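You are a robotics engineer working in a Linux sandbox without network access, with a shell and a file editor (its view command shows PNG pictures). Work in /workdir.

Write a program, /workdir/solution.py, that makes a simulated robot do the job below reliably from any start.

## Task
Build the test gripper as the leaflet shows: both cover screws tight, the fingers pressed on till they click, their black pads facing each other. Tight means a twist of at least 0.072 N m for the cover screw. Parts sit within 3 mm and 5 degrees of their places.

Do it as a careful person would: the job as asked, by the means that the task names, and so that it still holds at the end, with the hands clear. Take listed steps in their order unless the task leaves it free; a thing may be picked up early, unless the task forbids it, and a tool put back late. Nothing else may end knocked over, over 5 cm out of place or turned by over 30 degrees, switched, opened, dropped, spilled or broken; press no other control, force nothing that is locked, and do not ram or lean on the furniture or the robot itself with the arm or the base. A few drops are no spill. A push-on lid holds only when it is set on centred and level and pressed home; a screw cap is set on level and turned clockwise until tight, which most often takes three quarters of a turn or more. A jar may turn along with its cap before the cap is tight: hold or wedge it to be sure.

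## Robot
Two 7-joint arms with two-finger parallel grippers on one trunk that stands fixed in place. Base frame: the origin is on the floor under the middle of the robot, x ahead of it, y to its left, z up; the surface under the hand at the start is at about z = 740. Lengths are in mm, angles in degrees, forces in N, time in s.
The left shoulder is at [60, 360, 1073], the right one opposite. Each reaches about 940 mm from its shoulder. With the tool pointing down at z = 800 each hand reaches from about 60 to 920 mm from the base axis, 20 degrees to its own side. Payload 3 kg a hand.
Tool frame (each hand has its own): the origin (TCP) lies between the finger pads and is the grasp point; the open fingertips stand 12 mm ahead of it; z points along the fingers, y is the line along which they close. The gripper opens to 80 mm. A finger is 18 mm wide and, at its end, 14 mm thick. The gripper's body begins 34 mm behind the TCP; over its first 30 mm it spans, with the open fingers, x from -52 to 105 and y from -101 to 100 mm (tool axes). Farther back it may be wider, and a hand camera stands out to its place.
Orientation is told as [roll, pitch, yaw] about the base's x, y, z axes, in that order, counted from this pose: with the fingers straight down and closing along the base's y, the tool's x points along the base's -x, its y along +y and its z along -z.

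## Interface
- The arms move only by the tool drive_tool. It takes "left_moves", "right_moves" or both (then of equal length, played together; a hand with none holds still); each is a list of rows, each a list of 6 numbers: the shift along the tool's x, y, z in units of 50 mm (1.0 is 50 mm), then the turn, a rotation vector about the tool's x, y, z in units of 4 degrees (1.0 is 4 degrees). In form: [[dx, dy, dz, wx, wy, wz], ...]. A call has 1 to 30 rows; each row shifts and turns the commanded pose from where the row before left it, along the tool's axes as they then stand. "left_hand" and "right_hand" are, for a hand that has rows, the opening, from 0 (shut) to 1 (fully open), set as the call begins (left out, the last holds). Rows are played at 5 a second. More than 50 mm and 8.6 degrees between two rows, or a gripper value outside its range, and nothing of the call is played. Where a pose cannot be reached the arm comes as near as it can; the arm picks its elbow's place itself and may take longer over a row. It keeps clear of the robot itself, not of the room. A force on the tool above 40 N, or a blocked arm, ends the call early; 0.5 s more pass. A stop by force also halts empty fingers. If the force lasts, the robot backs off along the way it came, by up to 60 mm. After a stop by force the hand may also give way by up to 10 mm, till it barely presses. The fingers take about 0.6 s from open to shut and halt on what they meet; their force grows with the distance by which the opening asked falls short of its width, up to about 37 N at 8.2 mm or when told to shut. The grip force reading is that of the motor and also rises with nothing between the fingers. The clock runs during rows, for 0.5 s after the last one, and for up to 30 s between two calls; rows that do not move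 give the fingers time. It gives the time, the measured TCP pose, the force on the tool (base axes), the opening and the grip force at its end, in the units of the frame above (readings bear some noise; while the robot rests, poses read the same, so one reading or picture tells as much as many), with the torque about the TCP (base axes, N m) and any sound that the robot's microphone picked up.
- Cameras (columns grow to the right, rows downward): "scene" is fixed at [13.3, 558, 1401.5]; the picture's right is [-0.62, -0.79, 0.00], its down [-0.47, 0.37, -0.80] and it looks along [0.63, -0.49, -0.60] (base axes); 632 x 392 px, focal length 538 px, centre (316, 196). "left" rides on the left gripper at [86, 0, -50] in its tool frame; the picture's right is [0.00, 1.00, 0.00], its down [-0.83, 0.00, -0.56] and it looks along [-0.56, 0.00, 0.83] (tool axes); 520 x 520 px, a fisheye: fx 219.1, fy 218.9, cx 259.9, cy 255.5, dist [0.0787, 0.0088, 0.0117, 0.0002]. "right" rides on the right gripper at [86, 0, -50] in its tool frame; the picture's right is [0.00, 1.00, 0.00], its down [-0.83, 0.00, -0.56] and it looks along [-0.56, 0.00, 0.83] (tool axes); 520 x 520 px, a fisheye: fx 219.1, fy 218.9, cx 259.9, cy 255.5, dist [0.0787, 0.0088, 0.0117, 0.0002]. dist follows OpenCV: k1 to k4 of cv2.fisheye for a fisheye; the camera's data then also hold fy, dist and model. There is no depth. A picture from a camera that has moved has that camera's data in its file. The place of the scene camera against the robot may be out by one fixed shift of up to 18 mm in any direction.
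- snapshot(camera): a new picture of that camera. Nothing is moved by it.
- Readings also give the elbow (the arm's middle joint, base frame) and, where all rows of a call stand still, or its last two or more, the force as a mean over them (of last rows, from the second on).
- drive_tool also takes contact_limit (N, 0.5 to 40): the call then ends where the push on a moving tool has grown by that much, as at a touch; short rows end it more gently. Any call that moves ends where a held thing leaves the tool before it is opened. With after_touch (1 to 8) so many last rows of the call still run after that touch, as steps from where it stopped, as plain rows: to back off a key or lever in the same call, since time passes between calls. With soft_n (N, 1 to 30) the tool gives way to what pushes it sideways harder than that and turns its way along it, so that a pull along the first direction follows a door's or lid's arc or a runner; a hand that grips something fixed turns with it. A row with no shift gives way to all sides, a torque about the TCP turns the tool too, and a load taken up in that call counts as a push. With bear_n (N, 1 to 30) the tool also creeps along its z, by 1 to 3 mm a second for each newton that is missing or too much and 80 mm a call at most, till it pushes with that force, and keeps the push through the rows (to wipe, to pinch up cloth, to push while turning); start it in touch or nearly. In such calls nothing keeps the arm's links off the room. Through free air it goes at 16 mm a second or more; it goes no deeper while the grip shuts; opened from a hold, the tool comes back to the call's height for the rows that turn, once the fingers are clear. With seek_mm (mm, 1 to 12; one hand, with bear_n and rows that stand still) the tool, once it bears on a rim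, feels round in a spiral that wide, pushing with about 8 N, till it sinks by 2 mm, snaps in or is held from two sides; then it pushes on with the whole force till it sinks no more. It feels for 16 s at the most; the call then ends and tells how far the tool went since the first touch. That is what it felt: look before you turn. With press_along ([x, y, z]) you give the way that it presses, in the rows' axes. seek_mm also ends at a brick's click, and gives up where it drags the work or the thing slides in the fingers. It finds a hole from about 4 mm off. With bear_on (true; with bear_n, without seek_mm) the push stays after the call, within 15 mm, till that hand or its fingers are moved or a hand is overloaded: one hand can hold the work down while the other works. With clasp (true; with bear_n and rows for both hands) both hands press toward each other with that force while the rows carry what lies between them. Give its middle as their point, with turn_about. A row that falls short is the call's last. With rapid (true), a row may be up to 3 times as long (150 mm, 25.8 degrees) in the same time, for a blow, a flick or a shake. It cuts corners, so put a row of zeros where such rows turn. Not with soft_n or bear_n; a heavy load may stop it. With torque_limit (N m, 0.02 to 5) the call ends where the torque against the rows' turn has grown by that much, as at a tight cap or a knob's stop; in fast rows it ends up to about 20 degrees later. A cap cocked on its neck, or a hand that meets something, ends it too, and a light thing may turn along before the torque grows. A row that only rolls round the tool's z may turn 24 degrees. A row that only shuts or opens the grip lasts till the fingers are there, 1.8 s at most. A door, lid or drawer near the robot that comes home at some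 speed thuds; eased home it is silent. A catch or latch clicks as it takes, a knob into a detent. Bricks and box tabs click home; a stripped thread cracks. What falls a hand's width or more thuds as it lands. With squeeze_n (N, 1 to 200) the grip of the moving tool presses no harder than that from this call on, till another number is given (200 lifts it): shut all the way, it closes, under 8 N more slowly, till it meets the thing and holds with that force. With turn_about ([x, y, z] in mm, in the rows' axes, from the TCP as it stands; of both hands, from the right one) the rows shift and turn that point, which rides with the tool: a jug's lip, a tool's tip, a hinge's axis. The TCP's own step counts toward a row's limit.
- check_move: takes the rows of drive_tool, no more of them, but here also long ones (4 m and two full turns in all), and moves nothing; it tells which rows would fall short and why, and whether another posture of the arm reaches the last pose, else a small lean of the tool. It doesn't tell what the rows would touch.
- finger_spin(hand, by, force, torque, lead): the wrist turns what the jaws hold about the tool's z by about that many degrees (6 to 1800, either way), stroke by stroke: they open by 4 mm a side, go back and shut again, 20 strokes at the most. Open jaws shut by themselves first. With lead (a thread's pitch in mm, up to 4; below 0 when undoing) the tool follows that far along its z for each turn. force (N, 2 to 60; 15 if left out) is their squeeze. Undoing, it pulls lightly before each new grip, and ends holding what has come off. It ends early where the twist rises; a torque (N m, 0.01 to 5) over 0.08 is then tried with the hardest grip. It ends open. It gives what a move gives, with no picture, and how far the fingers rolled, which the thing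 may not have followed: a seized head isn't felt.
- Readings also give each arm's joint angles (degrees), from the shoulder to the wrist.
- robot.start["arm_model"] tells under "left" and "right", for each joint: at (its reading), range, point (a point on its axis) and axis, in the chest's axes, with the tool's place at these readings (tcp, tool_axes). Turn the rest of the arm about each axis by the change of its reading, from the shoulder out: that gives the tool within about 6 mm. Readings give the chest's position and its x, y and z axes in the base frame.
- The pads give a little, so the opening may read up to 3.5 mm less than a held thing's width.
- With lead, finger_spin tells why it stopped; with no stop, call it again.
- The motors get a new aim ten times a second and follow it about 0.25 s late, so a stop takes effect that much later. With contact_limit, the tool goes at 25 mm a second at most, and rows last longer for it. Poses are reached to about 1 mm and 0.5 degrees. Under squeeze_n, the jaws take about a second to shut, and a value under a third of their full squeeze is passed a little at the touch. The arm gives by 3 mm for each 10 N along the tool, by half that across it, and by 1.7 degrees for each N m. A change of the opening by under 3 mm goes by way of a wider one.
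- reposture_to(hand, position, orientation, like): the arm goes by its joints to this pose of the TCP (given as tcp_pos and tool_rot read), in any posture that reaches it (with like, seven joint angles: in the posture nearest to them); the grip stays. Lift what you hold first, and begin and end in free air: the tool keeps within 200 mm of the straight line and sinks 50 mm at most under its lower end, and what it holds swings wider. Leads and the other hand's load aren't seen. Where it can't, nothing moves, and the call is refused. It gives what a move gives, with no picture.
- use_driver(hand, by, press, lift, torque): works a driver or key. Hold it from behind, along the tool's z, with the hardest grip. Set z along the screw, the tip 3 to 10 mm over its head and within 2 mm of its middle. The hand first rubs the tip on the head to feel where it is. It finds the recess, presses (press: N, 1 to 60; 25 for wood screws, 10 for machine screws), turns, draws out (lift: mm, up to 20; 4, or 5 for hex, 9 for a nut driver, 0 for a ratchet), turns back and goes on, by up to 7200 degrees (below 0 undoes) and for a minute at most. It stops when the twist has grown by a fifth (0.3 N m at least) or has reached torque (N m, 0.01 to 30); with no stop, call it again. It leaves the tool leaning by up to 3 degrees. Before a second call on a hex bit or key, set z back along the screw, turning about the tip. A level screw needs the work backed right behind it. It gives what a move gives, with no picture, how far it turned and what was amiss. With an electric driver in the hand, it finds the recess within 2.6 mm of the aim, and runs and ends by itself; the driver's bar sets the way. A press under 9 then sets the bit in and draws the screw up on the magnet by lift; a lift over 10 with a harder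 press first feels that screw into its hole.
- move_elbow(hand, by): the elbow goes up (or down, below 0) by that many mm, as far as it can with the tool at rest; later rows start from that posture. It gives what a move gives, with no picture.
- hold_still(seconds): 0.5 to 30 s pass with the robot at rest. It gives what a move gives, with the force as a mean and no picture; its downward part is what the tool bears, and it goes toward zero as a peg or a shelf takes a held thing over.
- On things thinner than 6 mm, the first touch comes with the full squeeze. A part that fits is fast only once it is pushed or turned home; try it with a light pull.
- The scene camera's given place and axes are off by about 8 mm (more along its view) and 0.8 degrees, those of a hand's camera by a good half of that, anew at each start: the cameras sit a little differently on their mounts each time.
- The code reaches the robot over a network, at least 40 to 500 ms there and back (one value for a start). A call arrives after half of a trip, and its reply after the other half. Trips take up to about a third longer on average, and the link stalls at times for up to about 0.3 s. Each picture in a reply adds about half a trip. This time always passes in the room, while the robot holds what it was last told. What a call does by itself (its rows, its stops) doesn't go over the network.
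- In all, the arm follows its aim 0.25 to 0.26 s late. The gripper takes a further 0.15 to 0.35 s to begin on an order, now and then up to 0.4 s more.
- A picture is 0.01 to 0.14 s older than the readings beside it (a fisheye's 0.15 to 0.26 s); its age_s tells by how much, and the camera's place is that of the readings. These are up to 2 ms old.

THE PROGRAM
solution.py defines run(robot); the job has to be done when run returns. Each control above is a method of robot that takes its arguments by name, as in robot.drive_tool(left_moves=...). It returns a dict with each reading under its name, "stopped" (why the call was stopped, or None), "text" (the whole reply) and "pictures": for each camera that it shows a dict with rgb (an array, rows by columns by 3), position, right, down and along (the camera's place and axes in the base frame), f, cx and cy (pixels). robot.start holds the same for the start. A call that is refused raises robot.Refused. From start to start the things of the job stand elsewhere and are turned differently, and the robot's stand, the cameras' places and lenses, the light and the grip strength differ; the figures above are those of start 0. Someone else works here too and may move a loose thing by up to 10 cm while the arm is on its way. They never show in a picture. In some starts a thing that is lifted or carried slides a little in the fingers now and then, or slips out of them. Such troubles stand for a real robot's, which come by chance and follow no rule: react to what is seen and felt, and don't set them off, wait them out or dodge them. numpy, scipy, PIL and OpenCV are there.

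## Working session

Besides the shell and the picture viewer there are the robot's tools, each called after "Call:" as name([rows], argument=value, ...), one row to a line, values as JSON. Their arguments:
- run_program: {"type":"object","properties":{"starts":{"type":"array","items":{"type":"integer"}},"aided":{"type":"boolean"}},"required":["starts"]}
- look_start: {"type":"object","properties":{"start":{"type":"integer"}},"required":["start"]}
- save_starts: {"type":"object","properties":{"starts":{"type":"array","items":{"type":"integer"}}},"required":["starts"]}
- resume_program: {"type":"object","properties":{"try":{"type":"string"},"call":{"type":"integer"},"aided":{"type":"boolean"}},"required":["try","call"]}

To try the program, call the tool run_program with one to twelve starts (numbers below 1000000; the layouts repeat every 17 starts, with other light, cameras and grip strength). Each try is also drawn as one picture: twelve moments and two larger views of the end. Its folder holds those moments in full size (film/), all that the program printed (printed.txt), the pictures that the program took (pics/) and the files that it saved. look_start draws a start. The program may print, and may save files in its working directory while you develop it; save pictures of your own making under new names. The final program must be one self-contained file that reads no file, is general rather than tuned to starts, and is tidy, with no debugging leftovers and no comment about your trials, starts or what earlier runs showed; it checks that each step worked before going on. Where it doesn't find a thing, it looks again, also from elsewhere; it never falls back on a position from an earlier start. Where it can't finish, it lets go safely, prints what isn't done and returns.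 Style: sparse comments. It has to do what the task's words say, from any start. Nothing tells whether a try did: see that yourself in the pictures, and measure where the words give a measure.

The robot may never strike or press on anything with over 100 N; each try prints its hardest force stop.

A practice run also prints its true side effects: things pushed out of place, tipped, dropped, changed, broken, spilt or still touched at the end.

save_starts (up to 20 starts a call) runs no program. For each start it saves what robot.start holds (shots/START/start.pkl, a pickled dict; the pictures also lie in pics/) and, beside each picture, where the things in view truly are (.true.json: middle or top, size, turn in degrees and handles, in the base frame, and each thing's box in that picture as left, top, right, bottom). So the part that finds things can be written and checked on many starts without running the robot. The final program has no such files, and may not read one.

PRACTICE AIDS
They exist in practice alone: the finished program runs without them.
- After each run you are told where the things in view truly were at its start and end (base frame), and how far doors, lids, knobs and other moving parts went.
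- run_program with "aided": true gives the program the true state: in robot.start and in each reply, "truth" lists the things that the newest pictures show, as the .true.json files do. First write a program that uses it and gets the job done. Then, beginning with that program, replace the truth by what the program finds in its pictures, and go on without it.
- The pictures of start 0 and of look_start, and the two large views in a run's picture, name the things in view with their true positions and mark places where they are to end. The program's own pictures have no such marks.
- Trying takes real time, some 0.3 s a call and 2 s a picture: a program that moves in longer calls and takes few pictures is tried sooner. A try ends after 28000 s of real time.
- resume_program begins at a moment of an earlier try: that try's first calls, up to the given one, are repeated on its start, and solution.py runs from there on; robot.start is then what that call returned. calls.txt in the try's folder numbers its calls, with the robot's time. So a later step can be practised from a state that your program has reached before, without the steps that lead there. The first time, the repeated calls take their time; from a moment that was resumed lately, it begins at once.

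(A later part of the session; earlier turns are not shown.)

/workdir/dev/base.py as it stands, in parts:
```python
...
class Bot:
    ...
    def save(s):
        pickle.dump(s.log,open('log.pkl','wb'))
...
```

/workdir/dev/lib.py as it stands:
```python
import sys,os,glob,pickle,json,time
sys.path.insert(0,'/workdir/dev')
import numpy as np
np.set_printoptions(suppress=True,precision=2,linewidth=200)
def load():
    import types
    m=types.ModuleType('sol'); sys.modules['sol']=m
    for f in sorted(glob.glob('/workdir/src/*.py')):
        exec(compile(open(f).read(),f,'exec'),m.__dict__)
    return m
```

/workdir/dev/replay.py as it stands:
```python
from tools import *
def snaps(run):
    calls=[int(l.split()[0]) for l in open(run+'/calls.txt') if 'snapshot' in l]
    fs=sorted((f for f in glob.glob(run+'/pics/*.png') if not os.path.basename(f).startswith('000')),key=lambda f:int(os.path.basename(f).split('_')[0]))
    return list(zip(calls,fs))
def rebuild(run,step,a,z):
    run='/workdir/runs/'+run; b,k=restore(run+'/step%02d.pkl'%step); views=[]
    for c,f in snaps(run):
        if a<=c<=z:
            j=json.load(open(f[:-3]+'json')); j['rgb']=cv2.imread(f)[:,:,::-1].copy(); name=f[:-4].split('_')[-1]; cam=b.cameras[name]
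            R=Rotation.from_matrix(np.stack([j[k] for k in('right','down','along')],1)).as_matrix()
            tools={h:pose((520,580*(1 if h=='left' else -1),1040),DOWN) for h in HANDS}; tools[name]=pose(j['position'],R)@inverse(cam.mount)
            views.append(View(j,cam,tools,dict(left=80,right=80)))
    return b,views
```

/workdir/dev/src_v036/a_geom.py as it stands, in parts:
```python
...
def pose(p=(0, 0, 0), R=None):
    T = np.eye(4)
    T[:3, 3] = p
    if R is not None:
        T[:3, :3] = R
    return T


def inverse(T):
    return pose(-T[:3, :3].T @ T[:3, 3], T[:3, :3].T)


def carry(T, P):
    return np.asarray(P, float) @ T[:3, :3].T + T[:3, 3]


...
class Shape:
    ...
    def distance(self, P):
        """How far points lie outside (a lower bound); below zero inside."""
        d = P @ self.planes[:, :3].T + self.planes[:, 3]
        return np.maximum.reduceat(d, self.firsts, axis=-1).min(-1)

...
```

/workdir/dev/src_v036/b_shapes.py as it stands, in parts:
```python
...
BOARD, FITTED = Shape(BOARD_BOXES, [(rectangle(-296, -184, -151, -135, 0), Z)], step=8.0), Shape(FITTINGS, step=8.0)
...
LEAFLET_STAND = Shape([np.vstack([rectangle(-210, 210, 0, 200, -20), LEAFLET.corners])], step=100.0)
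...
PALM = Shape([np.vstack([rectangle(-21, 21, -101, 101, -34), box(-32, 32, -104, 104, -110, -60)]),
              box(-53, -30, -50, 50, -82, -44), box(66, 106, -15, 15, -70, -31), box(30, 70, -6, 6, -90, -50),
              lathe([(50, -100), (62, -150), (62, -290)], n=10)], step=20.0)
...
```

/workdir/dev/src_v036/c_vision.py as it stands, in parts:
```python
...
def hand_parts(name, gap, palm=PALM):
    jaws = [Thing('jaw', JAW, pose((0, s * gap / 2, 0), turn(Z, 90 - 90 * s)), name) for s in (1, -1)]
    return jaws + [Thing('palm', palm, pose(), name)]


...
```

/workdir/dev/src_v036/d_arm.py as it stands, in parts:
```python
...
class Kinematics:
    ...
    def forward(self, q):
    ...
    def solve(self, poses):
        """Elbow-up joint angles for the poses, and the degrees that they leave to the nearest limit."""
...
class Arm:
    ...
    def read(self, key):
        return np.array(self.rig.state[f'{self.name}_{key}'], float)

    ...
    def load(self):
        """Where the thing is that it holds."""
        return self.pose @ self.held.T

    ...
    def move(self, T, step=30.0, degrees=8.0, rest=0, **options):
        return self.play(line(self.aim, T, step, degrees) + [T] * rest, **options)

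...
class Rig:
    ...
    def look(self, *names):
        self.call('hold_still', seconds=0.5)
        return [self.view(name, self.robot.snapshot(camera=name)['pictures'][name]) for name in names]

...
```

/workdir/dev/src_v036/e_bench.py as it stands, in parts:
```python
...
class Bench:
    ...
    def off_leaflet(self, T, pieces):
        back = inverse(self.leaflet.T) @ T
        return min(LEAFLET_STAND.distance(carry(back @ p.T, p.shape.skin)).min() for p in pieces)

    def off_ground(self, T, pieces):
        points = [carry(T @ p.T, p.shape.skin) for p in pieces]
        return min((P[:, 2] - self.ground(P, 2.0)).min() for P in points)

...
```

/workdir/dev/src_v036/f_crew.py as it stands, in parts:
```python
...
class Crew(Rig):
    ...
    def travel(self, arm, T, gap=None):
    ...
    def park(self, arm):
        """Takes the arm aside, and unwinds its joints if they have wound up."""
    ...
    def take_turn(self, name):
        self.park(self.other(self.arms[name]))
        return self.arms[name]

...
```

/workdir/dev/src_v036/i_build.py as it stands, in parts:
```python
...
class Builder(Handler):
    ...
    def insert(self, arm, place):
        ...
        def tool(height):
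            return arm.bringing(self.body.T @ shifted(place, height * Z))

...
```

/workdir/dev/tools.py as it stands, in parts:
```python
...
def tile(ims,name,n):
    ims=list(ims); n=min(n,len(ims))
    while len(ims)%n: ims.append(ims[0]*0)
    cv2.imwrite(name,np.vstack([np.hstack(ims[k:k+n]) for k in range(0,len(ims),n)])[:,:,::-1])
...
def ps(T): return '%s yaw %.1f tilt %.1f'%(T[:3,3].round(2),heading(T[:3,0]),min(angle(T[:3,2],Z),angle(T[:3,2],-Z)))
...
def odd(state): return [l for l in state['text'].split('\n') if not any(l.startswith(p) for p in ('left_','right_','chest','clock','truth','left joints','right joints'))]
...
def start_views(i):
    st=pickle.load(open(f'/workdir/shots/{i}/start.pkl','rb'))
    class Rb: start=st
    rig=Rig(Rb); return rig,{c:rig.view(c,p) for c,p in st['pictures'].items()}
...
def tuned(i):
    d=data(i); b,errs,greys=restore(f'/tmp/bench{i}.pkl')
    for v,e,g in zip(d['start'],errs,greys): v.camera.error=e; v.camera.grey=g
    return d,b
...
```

Call:
run_program(starts=[120,122,124,125,127,129], aided=false)

```text
start 120: the program ran to its end; ended at 2582 s after 1150 calls; force stops 0; side effects: none; picture: runs/036_start120/film.png
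truly, at the start (base frame, mm): gripper body middle [595.0, -126.0, 776.0], turned -89.0 degrees; pinion middle [522.0, -39.0, 755.0], turned 32.0 degrees; red cover middle [649.0, -325.0, 761.0], turned -89.0 degrees; jaw rack middle [461.0, 164.0, 767.0], turned 31.0 degrees; jaw rack middle [442.0, -138.0, 767.0], turned 21.0 degrees; gripper finger middle [612.0, 54.0, 783.0], turned 160.0 degrees; gripper finger middle [723.0, 2.0, 773.0], turned -80.0 degrees; kit screwdriver middle [479.0, -299.0, 765.0], turned -89.0 degrees; gripper kit board middle [550.0, -127.0, 749.0], turned -89.0 degrees; leaflet middle [878.0, -26.0, 873.0], turned -84.0 degrees
truly, at the end (base frame, mm): gripper body middle [468.0, 49.0, 776.0], turned -150.0 degrees; red cover middle [468.0, 49.0, 799.0], turned -150.0 degrees; jaw rack middle [455.0, 41.0, 801.0], turned 29.0 degrees; gripper finger middle [496.0, 66.0, 836.0], turned -149.0 degrees; gripper finger middle [723.0, 2.0, 773.0], turned -80.0 degrees; kit screwdriver middle [482.0, -297.0, 765.0], turned -90.0 degrees
the right arm did not get there: stopped in row 3 (right hand): the held thing left the tool; the commanded pose is now the measured one; trying again
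the screwdriver has slipped out; trying again
something is in the way of taking the finger; trying again
something is in the way of taking the finger; trying again
there is no way to take hold of the finger; trying again
there is no way to take hold of the finger; trying again
something is in the way of taking the finger; trying again
something is in the way of taking the finger; trying again
there is no way to take hold of the finger; trying again
there is no way to take hold of the finger; trying again
there is no way to take hold of the finger; trying again
Gave up: something is in the way of taking the finger. Not done: press the second finger on, put the screwdriver back, line the fingers up.

start 122: the program ran to its end; ended at 1477 s after 767 calls; force stops 0; side effects: none; picture: runs/036_start122/film.png
truly, at the start (base frame, mm): gripper body middle [581.0, -82.0, 776.0], turned -179.0 degrees; pinion middle [417.0, -7.0, 755.0], turned 103.0 degrees; red cover middle [627.0, -304.0, 761.0], turned -90.0 degrees; jaw rack middle [674.0, 124.0, 767.0], turned 103.0 degrees; jaw rack middle [743.0, -36.0, 757.0], turned 72.0 degrees; gripper finger middle [380.0, 81.0, 783.0], turned 12.0 degrees; cover screw middle [384.0, -16.0, 759.0], turned 46.0 degrees; gripper finger middle [438.0, 194.0, 783.0], turned -129.0 degrees; cover screw middle [413.0, -87.0, 759.0], turned -17.0 degrees; kit screwdriver middle [457.0, -274.0, 765.0], turned -90.0 degrees; gripper kit board middle [531.0, -104.0, 749.0], turned -90.0 degrees
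truly, at the end (base frame, mm): gripper body middle [555.0, 1.0, 776.0], turned 180.0 degrees; red cover middle [555.0, 1.0, 799.0], turned 0.0 degrees; jaw rack middle [571.0, 0.0, 801.0], turned -180.0 degrees; gripper finger middle [522.0, 1.0, 836.0], turned 0.0 degrees; cover screw middle [612.0, 1.0, 797.0], turned 10.0 degrees; gripper finger middle [589.0, 0.0, 836.0], turned -180.0 degrees; cover screw middle [498.0, 1.0, 797.0], turned -62.0 degrees; kit screwdriver middle [459.0, -274.0, 765.0], turned -91.0 degrees
The gripper is built.

start 124: the program ran to its end; ended at 1841 s after 855 calls; force stops 1, the hardest at 40 N; side effects: none; picture: runs/036_start124/film.png
truly, at the start (base frame, mm): gripper body middle [644.0, -150.0, 776.0], turned -22.0 degrees; pinion middle [527.0, 115.0, 755.0], turned -10.0 degrees; red cover middle [675.0, -304.0, 761.0], turned -91.0 degrees; jaw rack middle [530.0, -25.0, 767.0], turned 30.0 degrees; jaw rack middle [684.0, 182.0, 767.0], turned -33.0 degrees; gripper finger middle [457.0, 18.0, 783.0], turned -127.0 degrees; gripper finger middle [578.0, 256.0, 773.0], turned 137.0 degrees; kit screwdriver middle [505.0, -272.0, 765.0], turned -91.0 degrees; gripper kit board middle [582.0, -103.0, 749.0], turned -91.0 degrees
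truly, at the end (base frame, mm): gripper body middle [624.0, 18.0, 776.0], turned -67.0 degrees; red cover middle [624.0, 18.0, 799.0], turned -67.0 degrees; jaw rack middle [618.0, 32.0, 801.0], turned -67.0 degrees; gripper finger middle [611.0, 48.0, 836.0], turned -68.0 degrees; cover screw middle [602.0, 71.0, 797.0], turned -22.0 degrees; gripper finger middle [637.0, -11.0, 836.0], turned 113.0 degrees; cover screw middle [646.0, -35.0, 797.0], turned 103.0 degrees; kit screwdriver middle [511.0, -254.0, 765.0], turned -91.0 degrees
the pinion is not where it was; trying again
the right arm did not get there: stopped in row 1 (right hand): the held thing left the tool; the commanded pose is now the measured one; trying again
the right arm did not get there: stopped in row 7 (right hand): the held thing left the tool; the commanded pose is now the measured one; trying again
The gripper is built.

start 125: the program ran to its end; ended at 1427 s after 669 calls; force stops 0; side effects: none; picture: runs/036_start125/film.png
truly, at the start (base frame, mm): gripper body middle [692.0, -37.0, 776.0], turned -88.0 degrees; pinion middle [495.0, 58.0, 755.0], turned -28.0 degrees; red cover middle [750.0, -234.0, 761.0], turned -88.0 degrees; jaw rack middle [579.0, 96.0, 767.0], turned -112.0 degrees; jaw rack middle [842.0, -94.0, 759.0], turned 59.0 degrees; gripper finger middle [578.0, -55.0, 783.0], turned 129.0 degrees; gripper finger middle [793.0, 201.0, 783.0], turned 64.0 degrees; kit screwdriver middle [579.0, -211.0, 765.0], turned -88.0 degrees; gripper kit board middle [647.0, -38.0, 749.0], turned -88.0 degrees
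truly, at the end (base frame, mm): gripper body middle [664.0, 4.0, 776.0], turned -30.0 degrees; red cover middle [664.0, 4.0, 799.0], turned -30.0 degrees; jaw rack middle [678.0, -4.0, 801.0], turned 150.0 degrees; gripper finger middle [694.0, -13.0, 836.0], turned 149.0 degrees; cover screw middle [615.0, 33.0, 797.0], turned 179.0 degrees; gripper finger middle [636.0, 20.0, 836.0], turned -30.0 degrees; cover screw middle [713.0, -25.0, 797.0], turned -107.0 degrees
The gripper is built.

start 127: the program ran to its end; ended at 1478 s after 703 calls; force stops 0; side effects: none; picture: runs/036_start127/film.png
truly, at the start (base frame, mm): gripper body middle [534.0, -10.0, 776.0], turned -90.0 degrees; pinion middle [443.0, -85.0, 755.0], turned -120.0 degrees; red cover middle [640.0, -280.0, 761.0], turned -90.0 degrees; jaw rack middle [696.0, 186.0, 767.0], turned -45.0 degrees; jaw rack middle [543.0, 117.0, 767.0], turned 160.0 degrees; gripper finger middle [369.0, 121.0, 773.0], turned 28.0 degrees; cover screw middle [731.0, -175.0, 749.0], turned -35.0 degrees; gripper finger middle [395.0, 64.0, 783.0], turned 37.0 degrees; cover screw middle [668.0, -84.0, 759.0], turned 89.0 degrees; kit screwdriver middle [470.0, -250.0, 765.0], turned -90.0 degrees; gripper kit board middle [545.0, -80.0, 749.0], turned -90.0 degrees
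truly, at the end (base frame, mm): gripper body middle [539.0, -7.0, 776.0], turned 179.0 degrees; red cover middle [540.0, -7.0, 799.0], turned 179.0 degrees; jaw rack middle [524.0, -7.0, 801.0], turned -1.0 degrees; jaw rack middle [554.0, -7.0, 801.0], turned 179.0 degrees; gripper finger middle [572.0, -7.0, 836.0], turned 179.0 degrees; cover screw middle [596.0, -7.0, 797.0], turned -85.0 degrees; gripper finger middle [506.0, -7.0, 836.0], turned -1.0 degrees; kit screwdriver middle [473.0, -251.0, 765.0], turned -91.0 degrees
The gripper is built.

start 129: the program ran to its end; ended at 1591 s after 782 calls; force stops 0; side effects: none; picture: runs/036_start129/film.png
truly, at the start (base frame, mm): gripper body middle [797.0, -43.0, 776.0], turned 124.0 degrees; pinion middle [836.0, 66.0, 745.0], turned -159.0 degrees; red cover middle [740.0, -230.0, 761.0], turned -90.0 degrees; jaw rack middle [690.0, 240.0, 767.0], turned 12.0 degrees; jaw rack middle [606.0, 59.0, 767.0], turned 141.0 degrees; gripper finger middle [519.0, 164.0, 783.0], turned 125.0 degrees; cover screw middle [704.0, -48.0, 759.0], turned -18.0 degrees; gripper finger middle [753.0, 265.0, 783.0], turned 19.0 degrees; cover screw middle [674.0, 96.0, 759.0], turned 93.0 degrees; kit screwdriver middle [570.0, -200.0, 765.0], turned -90.0 degrees; gripper kit board middle [645.0, -30.0, 749.0], turned -90.0 degrees
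truly, at the end (base frame, mm): gripper body middle [553.0, -18.0, 776.0], turned 150.0 degrees; red cover middle [554.0, -18.0, 799.0], turned -30.0 degrees; jaw rack middle [540.0, -10.0, 801.0], turned -30.0 degrees; jaw rack middle [567.0, -26.0, 801.0], turned 150.0 degrees; gripper finger middle [583.0, -35.0, 836.0], turned 150.0 degrees; cover screw middle [603.0, -47.0, 797.0], turned -67.0 degrees; gripper finger middle [524.0, -1.0, 836.0], turned -30.0 degrees; cover screw middle [504.0, 10.0, 797.0], turned 43.0 degrees
The gripper is built.
```

```bash
cd /workdir/runs/036_start120; ls; wc -l calls.txt; grep -n -i "touch\|force\|stopped" calls.txt | cut -c1-260 | tail -30; tail -5 calls.txt | cut -c1-300; cat printed.txt | tail -20
```

```text
calls.txt
film
film.png
pics
printed.txt
solution.py
1150 calls.txt
1146 2575.7 s drive_tool
1147 2577.9 s drive_tool
1148 2579.2 s drive_tool
1149 2580.4 s drive_tool
1150 2581.9 s drive_tool
the right arm did not get there: stopped in row 3 (right hand): the held thing left the tool; the commanded pose is now the measured one; trying again
the screwdriver has slipped out; trying again
something is in the way of taking the finger; trying again
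something is in the way of taking the finger; trying again
there is no way to take hold of the finger; trying again
there is no way to take hold of the finger; trying again
something is in the way of taking the finger; trying again
something is in the way of taking the finger; trying again
there is no way to take hold of the finger; trying again
there is no way to take hold of the finger; trying again
there is no way to take hold of the finger; trying again
Gave up: something is in the way of taking the finger. Not done: press the second finger on, put the screwdriver back, line the fingers up.
```

View /workdir/runs/036_start120/film.png

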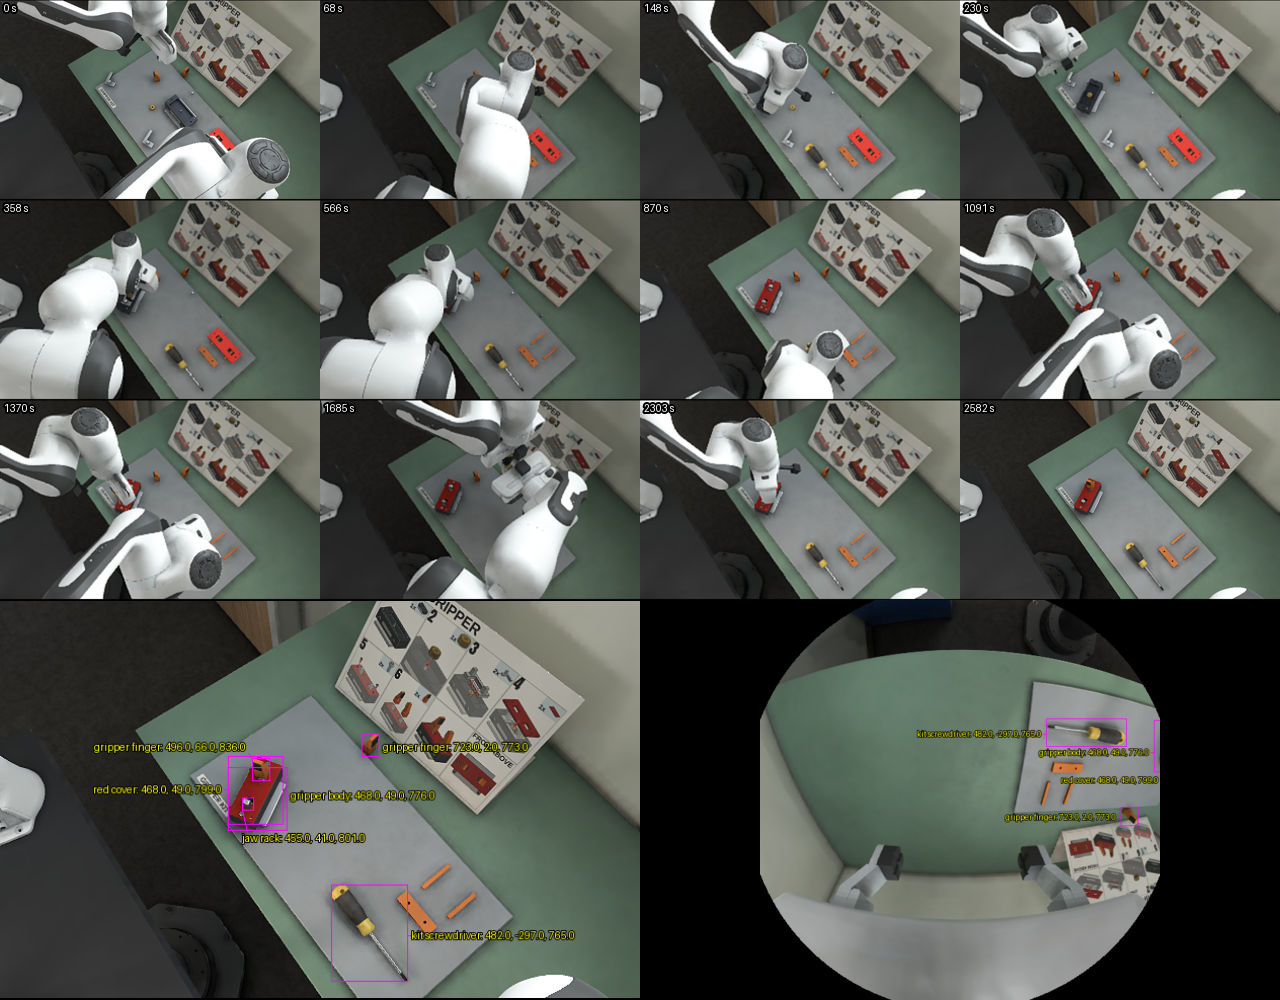

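```bash
cd /workdir/dev; export OMP_NUM_THREADS=1 OPENBLAS_NUM_THREADS=1; cat > /tmp/c.py <<'E'
from replay import *
d,b=tuned(1); print('leaflet',ps(b.leaflet.T))
rig,vs=start_views(1)
run='/workdir/runs/036_start120'; S=snaps(run); times={int(l.split()[0]):l.split()[1] for l in open(run+'/calls.txt')}
ims=[]
for c,f in S:
    if c<880: continue
    j=json.load(open(f[:-3]+'json')); name=f[:-4].split('_')[-1]; cam=rig.cameras[name]
    R=Rotation.from_matrix(np.stack([j[k] for k in('right','down','along')],1)).as_matrix(); T=pose(j['position'],R)@inverse(cam.mount)
    if np.linalg.norm(T[:3,3]-(723,2,790))<60:
        E=T@pose((0,0,32)); p=hand_parts(None,35)
        print(c,times[c],name,T[:3,3].round(),'z',T[:3,2].round(2),'x',T[:3,0].round(2),'y',T[:3,1].round(2),'leaflet now %.1f end %.1f jaws %.1f'%(b.off_leaflet(T,p[2:]),b.off_leaflet(E,p[2:]),b.off_leaflet(E,p[:2])), 'ground',b.off_ground(E,p[2:]).round(1))
        P=carry(E,PALM.skin); dd=LEAFLET_STAND.distance(carry(inverse(b.leaflet.T),P)); print('    nearest',PALM.skin[dd.argmin()].round(),P[dd.argmin()].round())
        ims.append((255*(cv2.imread(f)[:,:,::-1]/255.)**0.7).astype(np.uint8)[::-1,::-1])
tile(ims[:6],'/tmp/s.png',3)
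E
PYTHONPATH=.:$PYTHONPATH python /tmp/c.py; diff <(cat src_v032/g_grips.py) ../src/g_grips.py | grep -n leaflet; grep -n -i "finger" ../runs/035_start69/log.txt | cut -c1-180 | tail -30
```

```text
leaflet [780.48 -35.96 740.26] yaw -84.1 tilt 0.0
900 2042.0 left [691.  -4. 787.] z [ 0.63  0.12 -0.77] x [0.76 0.13 0.64] y [ 0.18 -0.98 -0.01] leaflet now 85.2 end 55.7 jaws 52.3 ground 13.0
    nearest [106.  15. -31.] [775.  -4. 854.]
1003 2262.6 left [692.  -1. 787.] z [ 0.63  0.11 -0.77] x [0.76 0.13 0.64] y [ 0.18 -0.98 -0.  ] leaflet now 84.8 end 55.2 jaws 51.7 ground 12.8
    nearest [106.  15. -31.] [775.  -1. 854.]
1034 2329.2 left [691.  -1. 787.] z [ 0.63  0.11 -0.77] x [0.76 0.12 0.64] y [ 0.17 -0.99 -0.01] leaflet now 85.4 end 55.7 jaws 52.2 ground 12.6
    nearest [106.  15. -31.] [775.  -3. 854.]
1141 2565.2 left [693.  -3. 789.] z [ 0.64  0.11 -0.76] x [0.75 0.13 0.65] y [ 0.17 -0.98 -0.  ] leaflet now 85.9 end 56.2 jaws 52.0 ground 14.8
    nearest [106.  15. -31.] [776.  -4. 857.]
6:<                bench.off_leaflet(T, pieces) - 10)
8:>                bench.off_leaflet(T, pieces[:2]) - 2, bench.off_leaflet(T, pieces[2:]) - 8)
130: 521  883       leads finger [[596, -3, 758]]
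131: 531  902           locate finger 0.65 [586.11  28.26 765.91] yaw -72.6 tilt 75.1 err [-0.2 -0.5 -0.4] true yaw -73 tilt 106
133: 540  918         locate finger 0.67 [586.28  28.18 765.53] yaw -72.2 tilt 75.1 err [-0.1 -0.5 -0.8] true yaw -73 tilt 106
136: 549  934   plan finger None None
138: 549  934       plan finger right price 24.9 grip 6 w19 open 35 lean 5>5 [581.13  15.58 765.53] yaw -27.2 tilt 75.1
141: 569  966         ~ truth gripper finger [609.0, 1.0, 759.0] -28.0 106
142: 575  977         locate finger 0.72 [581.14  15.28 765.5 ] yaw -26.9 tilt 75.0 err [ 0.7 -0.6 -0.8] true yaw -28 tilt 106
145: 584  993   plan finger None None
157: 634 1071   seated True finger [ 0.9 -0.5 -0.3] 0.8 m 0.65 err [-0.1  0.1 -0.2] true yaw -1 tilt 0
158: 634 1071 ===== 10 press the second finger on cpu 114 wall 1726
159: 645 1088         locate finger 0.65 [722.6    3.6  739.91] yaw -79.8 tilt 0.2 err [-0.1  0.3 -0.1] true yaw -80 tilt 0
161: 656 1109     slide finger [ 1.5 -0.   0. ]
162: 656 1109       plan finger left price 0.2 grip 0 w19 open 35 lean 0>0 [407.51  -4.08 803.03] yaw -0.7 tilt 0.0
164: 679 1146   centred [('rack', -34.3, 'err [ 0.9 -0.5  0. ] t'), ('rack', 35.6, 'err [-0.1  0.1  0. ] t'), ('finger', -35.5, 'err [-0.5 -0.2  0. ] t')]
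166: 679 1146       plan finger left price 28.2 grip 9 w19 open 25 lean 40>40 [617.56  -0.05 750.04] yaw 135.0 tilt 0.0
169: 693 1173         INJECTED DROP finger left [684.  17. 932.] 8/37 gap 0.2
174: 700 1185       ~ truth gripper finger [733.0, 29.0, 752.0] 1.0 111
176: 708 1197       leads finger [[733, 30, 751]]
177: 721 1220           locate finger 0.61 [701.73  34.2  761.85] yaw -0.1 tilt 69.7 err [-0.2  0.5 -0.4] true yaw 1 tilt 111
179: 733 1240         locate finger 0.62 [701.61  34.04 762.03] yaw 2.0 tilt 69.7 err [-0.3  0.4 -0.2] true yaw 1 tilt 111
181: 743 1259   centred [('rack', -34.3, 'err [ 1.  -0.5  0. ] t'), ('rack', 35.5, 'err [-0.2  0.2  0. ] t'), ('finger', -35.5, 'err [-0.4 -0.3  0. ] t')]
183: 743 1259       plan finger left price 23.7 grip 5 w22 open 38 lean 10>10 [591.48 -17.87 771.97] yaw 47.0 tilt 69.7
186: 762 1289         ~ truth gripper finger [616.0, -1.0, 759.0] 37.0 106
187: 770 1302         locate finger 0.67 [591.1  -19.72 765.79] yaw 36.5 tilt 75.0 err [ 0.8  0.7 -0.6] true yaw 37 tilt 106
189: 781 1321   centred [('rack', -34.3, 'err [ 0.9 -0.5  0. ] t'), ('rack', 35.5, 'err [-0.2  0.2  0. ] t'), ('finger', -35.5, 'err [-0.5 -0.3  0. ] t')]
199: 831 1395   seated True finger [-1.2 -0.5 -0.1] 0.4 m 0.66 err [ 0.4 -0.3 -0. ] true yaw 179 tilt 0
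202: 842 1412 ===== 12 line the fingers up cpu 144 wall 2156
204: 852 1431   slide finger [-2.  0.  0.]
205: 852 1431     plan finger right price 0.2 grip 0 w19 open 35 lean 0>0 [477.75  -5.09 803.03] yaw 179.7 tilt 0.0
207: 872 1463 centred [('rack', -34.3, 'err [ 1.2 -0.6  0. ] t'), ('rack', 35.5, 'err [2.  0.1 0. ] true'), ('finger', -35.5, 'err [-0.3 -0.5  0. ] t'), ('finger', 34.2, 'err [ 0.9
```

View /tmp/s.png

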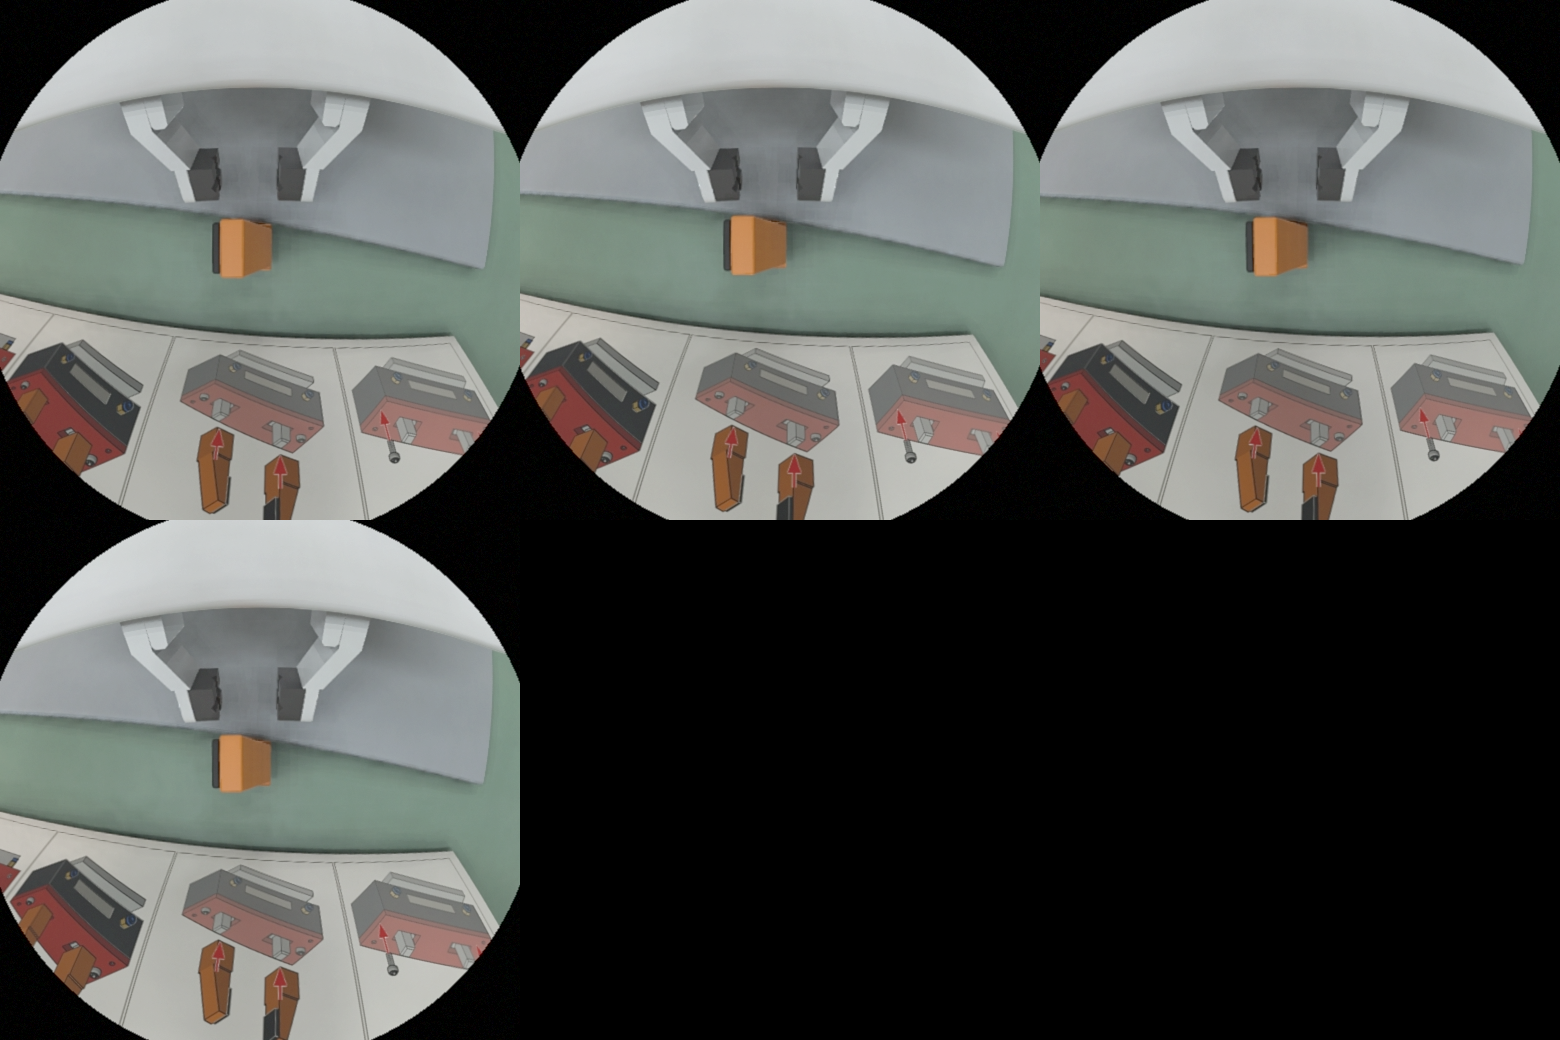

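```bash
cd /workdir/dev; cat stub.py; cat > /tmp/c.py <<'E'
from replay import *
rig,vs=start_views(1); out=[]
for c,f in snaps('/workdir/runs/036_start120'):
    if c in (900,1003,1141):
        j=json.load(open(f[:-3]+'json')); cam=rig.cameras['left']
        R=Rotation.from_matrix(np.stack([j[k] for k in('right','down','along')],1)).as_matrix(); out.append(pose(j['position'],R)@inverse(cam.mount))
np.save('/workdir/dev/T120.npy',out)
d,b=tuned(1)
for T in out:
    print(rig.arms['left'].model.solve([T,T@pose((0,0,32))])[:2])
    for s in (20,24,26,28,29,30,32):
        E=T@pose((0,0,s)); P=np.vstack([carry(E@p.T,p.shape.skin) for p in hand_parts(None,35)[:2]]); print(s,BOARD.distance(carry(inverse(b.board.T),P)).min().round(1),round(b.off_ground(E,hand_parts(None,35)[:2]),1),end=' | ')
    print()
E
OMP_NUM_THREADS=1 PYTHONPATH=.:$PYTHONPATH python /tmp/c.py
cat > /workdir/solution.py <<'E'
import sys; sys.path.insert(0,'/workdir/dev')
from tools import *
def run(robot):
    B=Builder(robot); print('board',ps(B.bench.board.T))
    arm=B.take_turn('left')
    for T in np.load('/workdir/dev/T120.npy')[:2]:
        B.travel(arm,T,35); print('at',arm.pose[:3,3],arm.read('joint angles'))
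        ok=arm.move(T@pose((0,0,29)),step=4.5,contact_limit=8)
        print(ok,odd(B.state),'went',(inverse(T)@arm.pose)[:3,3].round(1),'F',arm.read('wrist_force'),'M',arm.read('torque'),arm.read('joint angles'))
        B.look('left','scene')
        arm.move(T)
    B.park(arm)
E
```

```text
import sys
sys.path.insert(0,'/workdir/dev')
import harness
def run(robot): harness.run(robot,secs=2300,troubles=5)
(array([[ 0.73,  0.87, -0.24,  1.65, -1.15,  0.33, -1.29],
       [ 0.75,  0.97, -0.3 ,  1.56, -1.06,  0.29, -1.35]]), array([49.38, 43.55]))
20 8.4 8.4 | 24 5.3 5.7 | 26 4.1 4.1 | 28 2.6 2.6 | 29 1.8 1.8 | 30 1.1 1.0 | 32 -0.1 -0.5 | 
(array([[ 0.75,  0.87, -0.27,  1.66, -1.14,  0.3 , -1.28],
       [ 0.77,  0.97, -0.34,  1.57, -1.04,  0.25, -1.35]]), array([49.26, 43.28]))
20 8.2 8.2 | 24 5.1 5.2 | 26 3.7 3.7 | 28 2.1 2.1 | 29 1.4 1.4 | 30 0.6 0.6 | 32 0.7 -0.9 | 
(array([[ 0.75,  0.87, -0.27,  1.65, -1.15,  0.3 , -1.28],
       [ 0.77,  0.97, -0.33,  1.56, -1.05,  0.26, -1.34]]), array([49.31, 43.34]))
20 10.7 10.7 | 24 7.6 7.7 | 26 6.1 6.1 | 28 4.6 4.6 | 29 3.9 3.9 | 30 3.1 3.1 | 32 2.2 4.5 | 
```

Call:
run_program(starts=[120], aided=true)

```text
start 120: the program ran to its end; ended at 37 s after 18 calls; force stops 0; side effects: none; picture: runs/037_start120/film.png
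truly, at the start (base frame, mm): gripper body middle [595.0, -126.0, 776.0], turned -89.0 degrees; pinion middle [522.0, -39.0, 755.0], turned 32.0 degrees; red cover middle [649.0, -325.0, 761.0], turned -89.0 degrees; jaw rack middle [461.0, 164.0, 767.0], turned 31.0 degrees; jaw rack middle [442.0, -138.0, 767.0], turned 21.0 degrees; gripper finger middle [612.0, 54.0, 783.0], turned 160.0 degrees; gripper finger middle [723.0, 2.0, 773.0], turned -80.0 degrees; kit screwdriver middle [479.0, -299.0, 765.0], turned -89.0 degrees; gripper kit board middle [550.0, -127.0, 749.0], turned -89.0 degrees; leaflet middle [878.0, -26.0, 873.0], turned -84.0 degrees
truly, at the end (base frame, mm): gripper body middle [595.0, -126.0, 776.0], turned -89.0 degrees; pinion middle [522.0, -39.0, 755.0], turned 32.0 degrees; red cover middle [649.0, -325.0, 761.0], turned -89.0 degrees; jaw rack middle [461.0, 164.0, 767.0], turned 31.0 degrees; jaw rack middle [442.0, -138.0, 767.0], turned 21.0 degrees; gripper finger middle [612.0, 54.0, 783.0], turned 160.0 degrees; gripper finger middle [723.0, 2.0, 773.0], turned -80.0 degrees; cover screw middle [688.0, -87.0, 759.0], turned 125.0 degrees; kit screwdriver middle [479.0, -299.0, 765.0], turned -89.0 degrees
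board [ 549.26 -126.29  749.93] yaw -88.4 tilt 0.0
at [691.3  -2.9 787.8] [ 31.9  48.7  -1.4  93.6 -76.2  25.3 -70.6]
True [] went [ 0.3 -0.2 29. ] F [ 0.2 -0.1 -0.8] M [ 0.02 -0.02  0.01] [ 30.9  53.6  -1.6  88.3 -75.8  24.6 -71.8]
at [691.2  -0.5 787.4] [ 32.1  48.6  -1.9  93.9 -77.3  24.7 -69.3]
True [] went [-0.4  0.  27.7] F [-0.6 -0.5  0.2] M [-0.02  0.04  0.  ] [ 31.1  53.3  -2.1  88.8 -76.9  24.  -70.4]
```

```bash
cd /workdir/runs; sed -n '893,908p;998,1009p;1031,1040p;1138,1147p' 036_start120/calls.txt | awk '{printf "%s %s d=%.1f %s\n",$1,$2,$2-p,$4; p=$2}'; echo; awk '{printf "%s %s d=%.1f %s\n",$1,$2,$2-p,$4; p=$2}' 037_start120/calls.txt; cat 036_start120/pics/$(ls 036_start120/pics | grep json | sort -n | tail -1)
```

```text
893 2025.1 d=2025.1 snapshot
894 2027.3 d=2.2 drive_tool
895 2028.7 d=1.4 hold_still
896 2029.0 d=0.3 snapshot
897 2036.0 d=7.0 drive_tool
898 2040.3 d=4.3 drive_tool
899 2041.7 d=1.4 hold_still
900 2042.0 d=0.3 snapshot
901 2043.7 d=1.7 drive_tool
902 2045.3 d=1.6 drive_tool
903 2046.8 d=1.5 drive_tool
904 2048.0 d=1.2 drive_tool
905 2052.8 d=4.8 drive_tool
906 2055.2 d=2.4 drive_tool
907 2056.4 d=1.2 drive_tool
908 2057.7 d=1.3 drive_tool
998 2249.5 d=191.8 hold_still
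999 2249.9 d=0.4 snapshot
1000 2257.6 d=7.7 drive_tool
1001 2260.9 d=3.3 drive_tool
1002 2262.2 d=1.3 hold_still
1003 2262.6 d=0.4 snapshot
1004 2264.3 d=1.7 drive_tool
1005 2266.0 d=1.7 drive_tool
1006 2267.5 d=1.5 drive_tool
1007 2268.8 d=1.3 drive_tool
1008 2273.5 d=4.7 drive_tool
1009 2275.9 d=2.4 drive_tool
1031 2324.3 d=48.4 drive_tool
1032 2327.5 d=3.2 drive_tool
1033 2328.9 d=1.4 hold_still
1034 2329.2 d=0.3 snapshot
1035 2331.0 d=1.8 drive_tool
1036 2332.6 d=1.6 drive_tool
1037 2334.1 d=1.5 drive_tool
1038 2335.5 d=1.4 drive_tool
1039 2340.2 d=4.7 drive_tool
1040 2342.4 d=2.2 drive_tool
1138 2561.2 d=218.8 drive_tool
1139 2563.4 d=2.2 drive_tool
1140 2564.8 d=1.4 hold_still
1141 2565.2 d=0.4 snapshot
1142 2566.7 d=1.5 drive_tool
1143 2568.3 d=1.6 drive_tool
1144 2569.6 d=1.3 drive_tool
1145 2570.9 d=1.3 drive_tool
1146 2575.7 d=4.8 drive_tool
1147 2577.9 d=2.2 drive_tool

1 3.5 d=3.5 drive_tool
2 8.4 d=4.9 drive_tool
3 11.0 d=2.6 drive_tool
4 13.2 d=2.2 drive_tool
5 14.6 d=1.4 hold_still
6 15.0 d=0.4 snapshot
7 15.6 d=0.6 snapshot
8 17.0 d=1.4 drive_tool
9 18.2 d=1.2 drive_tool
10 20.1 d=1.9 drive_tool
11 22.4 d=2.3 drive_tool
12 23.8 d=1.4 hold_still
13 24.1 d=0.3 snapshot
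14 24.7 d=0.6 snapshot
15 26.7 d=2.0 drive_tool
16 28.0 d=1.3 drive_tool
17 33.6 d=5.6 drive_tool
18 36.5 d=2.9 drive_tool
{"position": [725.1, 3.5, 883.3], "right": [0.1735, -0.9848, -0.0004], "down": [-0.9795, -0.1724, -0.1049], "along": [0.1032, 0.0186, -0.9944], "f": 219.1, "cx": 259.9, "cy": 255.5, "fy": 218.9, "dist": [0.0787, 0.0088, 0.0117, 0.0002], "model": "fisheye", "age_s": 0.252}
```

```bash
cd /workdir/dev; cat > /tmp/c.py <<'E'
from replay import *
rig,vs=start_views(1); m=rig.arms['left'].model
print(m.points.round(),m.axes.round(2),m.tool.round(2))
for q in ([31.9,48.7,-1.4,93.6,-76.2,25.3,-70.6],[30.9,53.6,-1.6,88.3,-75.8,24.6,-71.8]):
    p,R,pts,ax=m.forward(np.radians([q])); print(p.round()); print(np.c_[pts[0].round(),ax[0].round(2)])
T=np.load('T120.npy')[0]; q,s,pts=m.solve([T]); print(np.degrees(q).round(),pts[0].round())
E
OMP_NUM_THREADS=1 PYTHONPATH=.:$PYTHONPATH python /tmp/c.py; python - <<'E'
import cv2,glob,numpy as np
fs=sorted(glob.glob('/workdir/runs/037_start120/pics/*scene.png')); print(fs)
a=cv2.imread(fs[1]); b=cv2.imread(glob.glob('/workdir/runs/036_start120/film/11*')[0]); b=cv2.resize(b,a.shape[1::-1])
cv2.imwrite('/tmp/s.png',cv2.resize(np.vstack([a,b]),None,fx=1.8,fy=1.8))
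E
```

```text
[[  60.  360. 1073.]
 [  60.  360. 1073.]
 [ -15.  407. 1376.]
 [  45.  355. 1399.]
 [ 338.  115. 1294.]
 [ 338.  115. 1294.]
 [ 406.   60. 1187.]] [[ 0.    0.   -1.  ]
 [ 0.53  0.85  0.  ]
 [ 0.24 -0.15 -0.96]
 [ 0.64  0.77  0.04]
 [-0.69  0.55  0.47]
 [ 0.63  0.78  0.  ]
 [ 0.    0.    1.  ]] [[  -1.     -0.     -0.    406.08]
 [  -0.      1.     -0.     60.26]
 [   0.      0.     -1.   1086.6 ]
 [   0.      0.      0.      1.  ]]
[[691.  -2. 787.]]
[[  60.    360.   1073.      0.      0.     -1.  ]
 [  60.    360.   1073.      0.53    0.85    0.  ]
 [ 261.    235.   1282.     -0.64    0.4    -0.66]
 [ 309.    208.   1220.      0.51    0.86    0.02]
 [ 569.     57.    966.     -0.53    0.3     0.79]
 [ 569.     57.    966.      0.78   -0.2     0.6 ]
 [ 629.    -15.    864.     -0.63   -0.12    0.77]]
[[710.   1. 765.]]
[[  60.    360.   1073.      0.      0.     -1.  ]
 [  60.    360.   1073.      0.51    0.86    0.  ]
 [ 278.    229.   1261.     -0.69    0.41   -0.59]
 [ 321.    206.   1194.      0.5     0.87    0.02]
 [ 586.     61.    943.     -0.54    0.29    0.79]
 [ 586.     61.    943.      0.78   -0.18    0.6 ]
 [ 647.    -12.    842.     -0.63   -0.12    0.77]]
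[[ 42.  50. -14.  94. -66.  19. -74.]] [[  60.  360. 1073.]
 [  60.  360. 1073.]
 [ 239.  199. 1278.]
 [ 290.  179. 1217.]
 [ 564.   57.  963.]
 [ 564.   57.  963.]
 [ 628.  -16.  864.]]
['/workdir/runs/037_start120/pics/000_scene.png', '/workdir/runs/037_start120/pics/009_scene.png', '/workdir/runs/037_start120/pics/017_scene.png']
```

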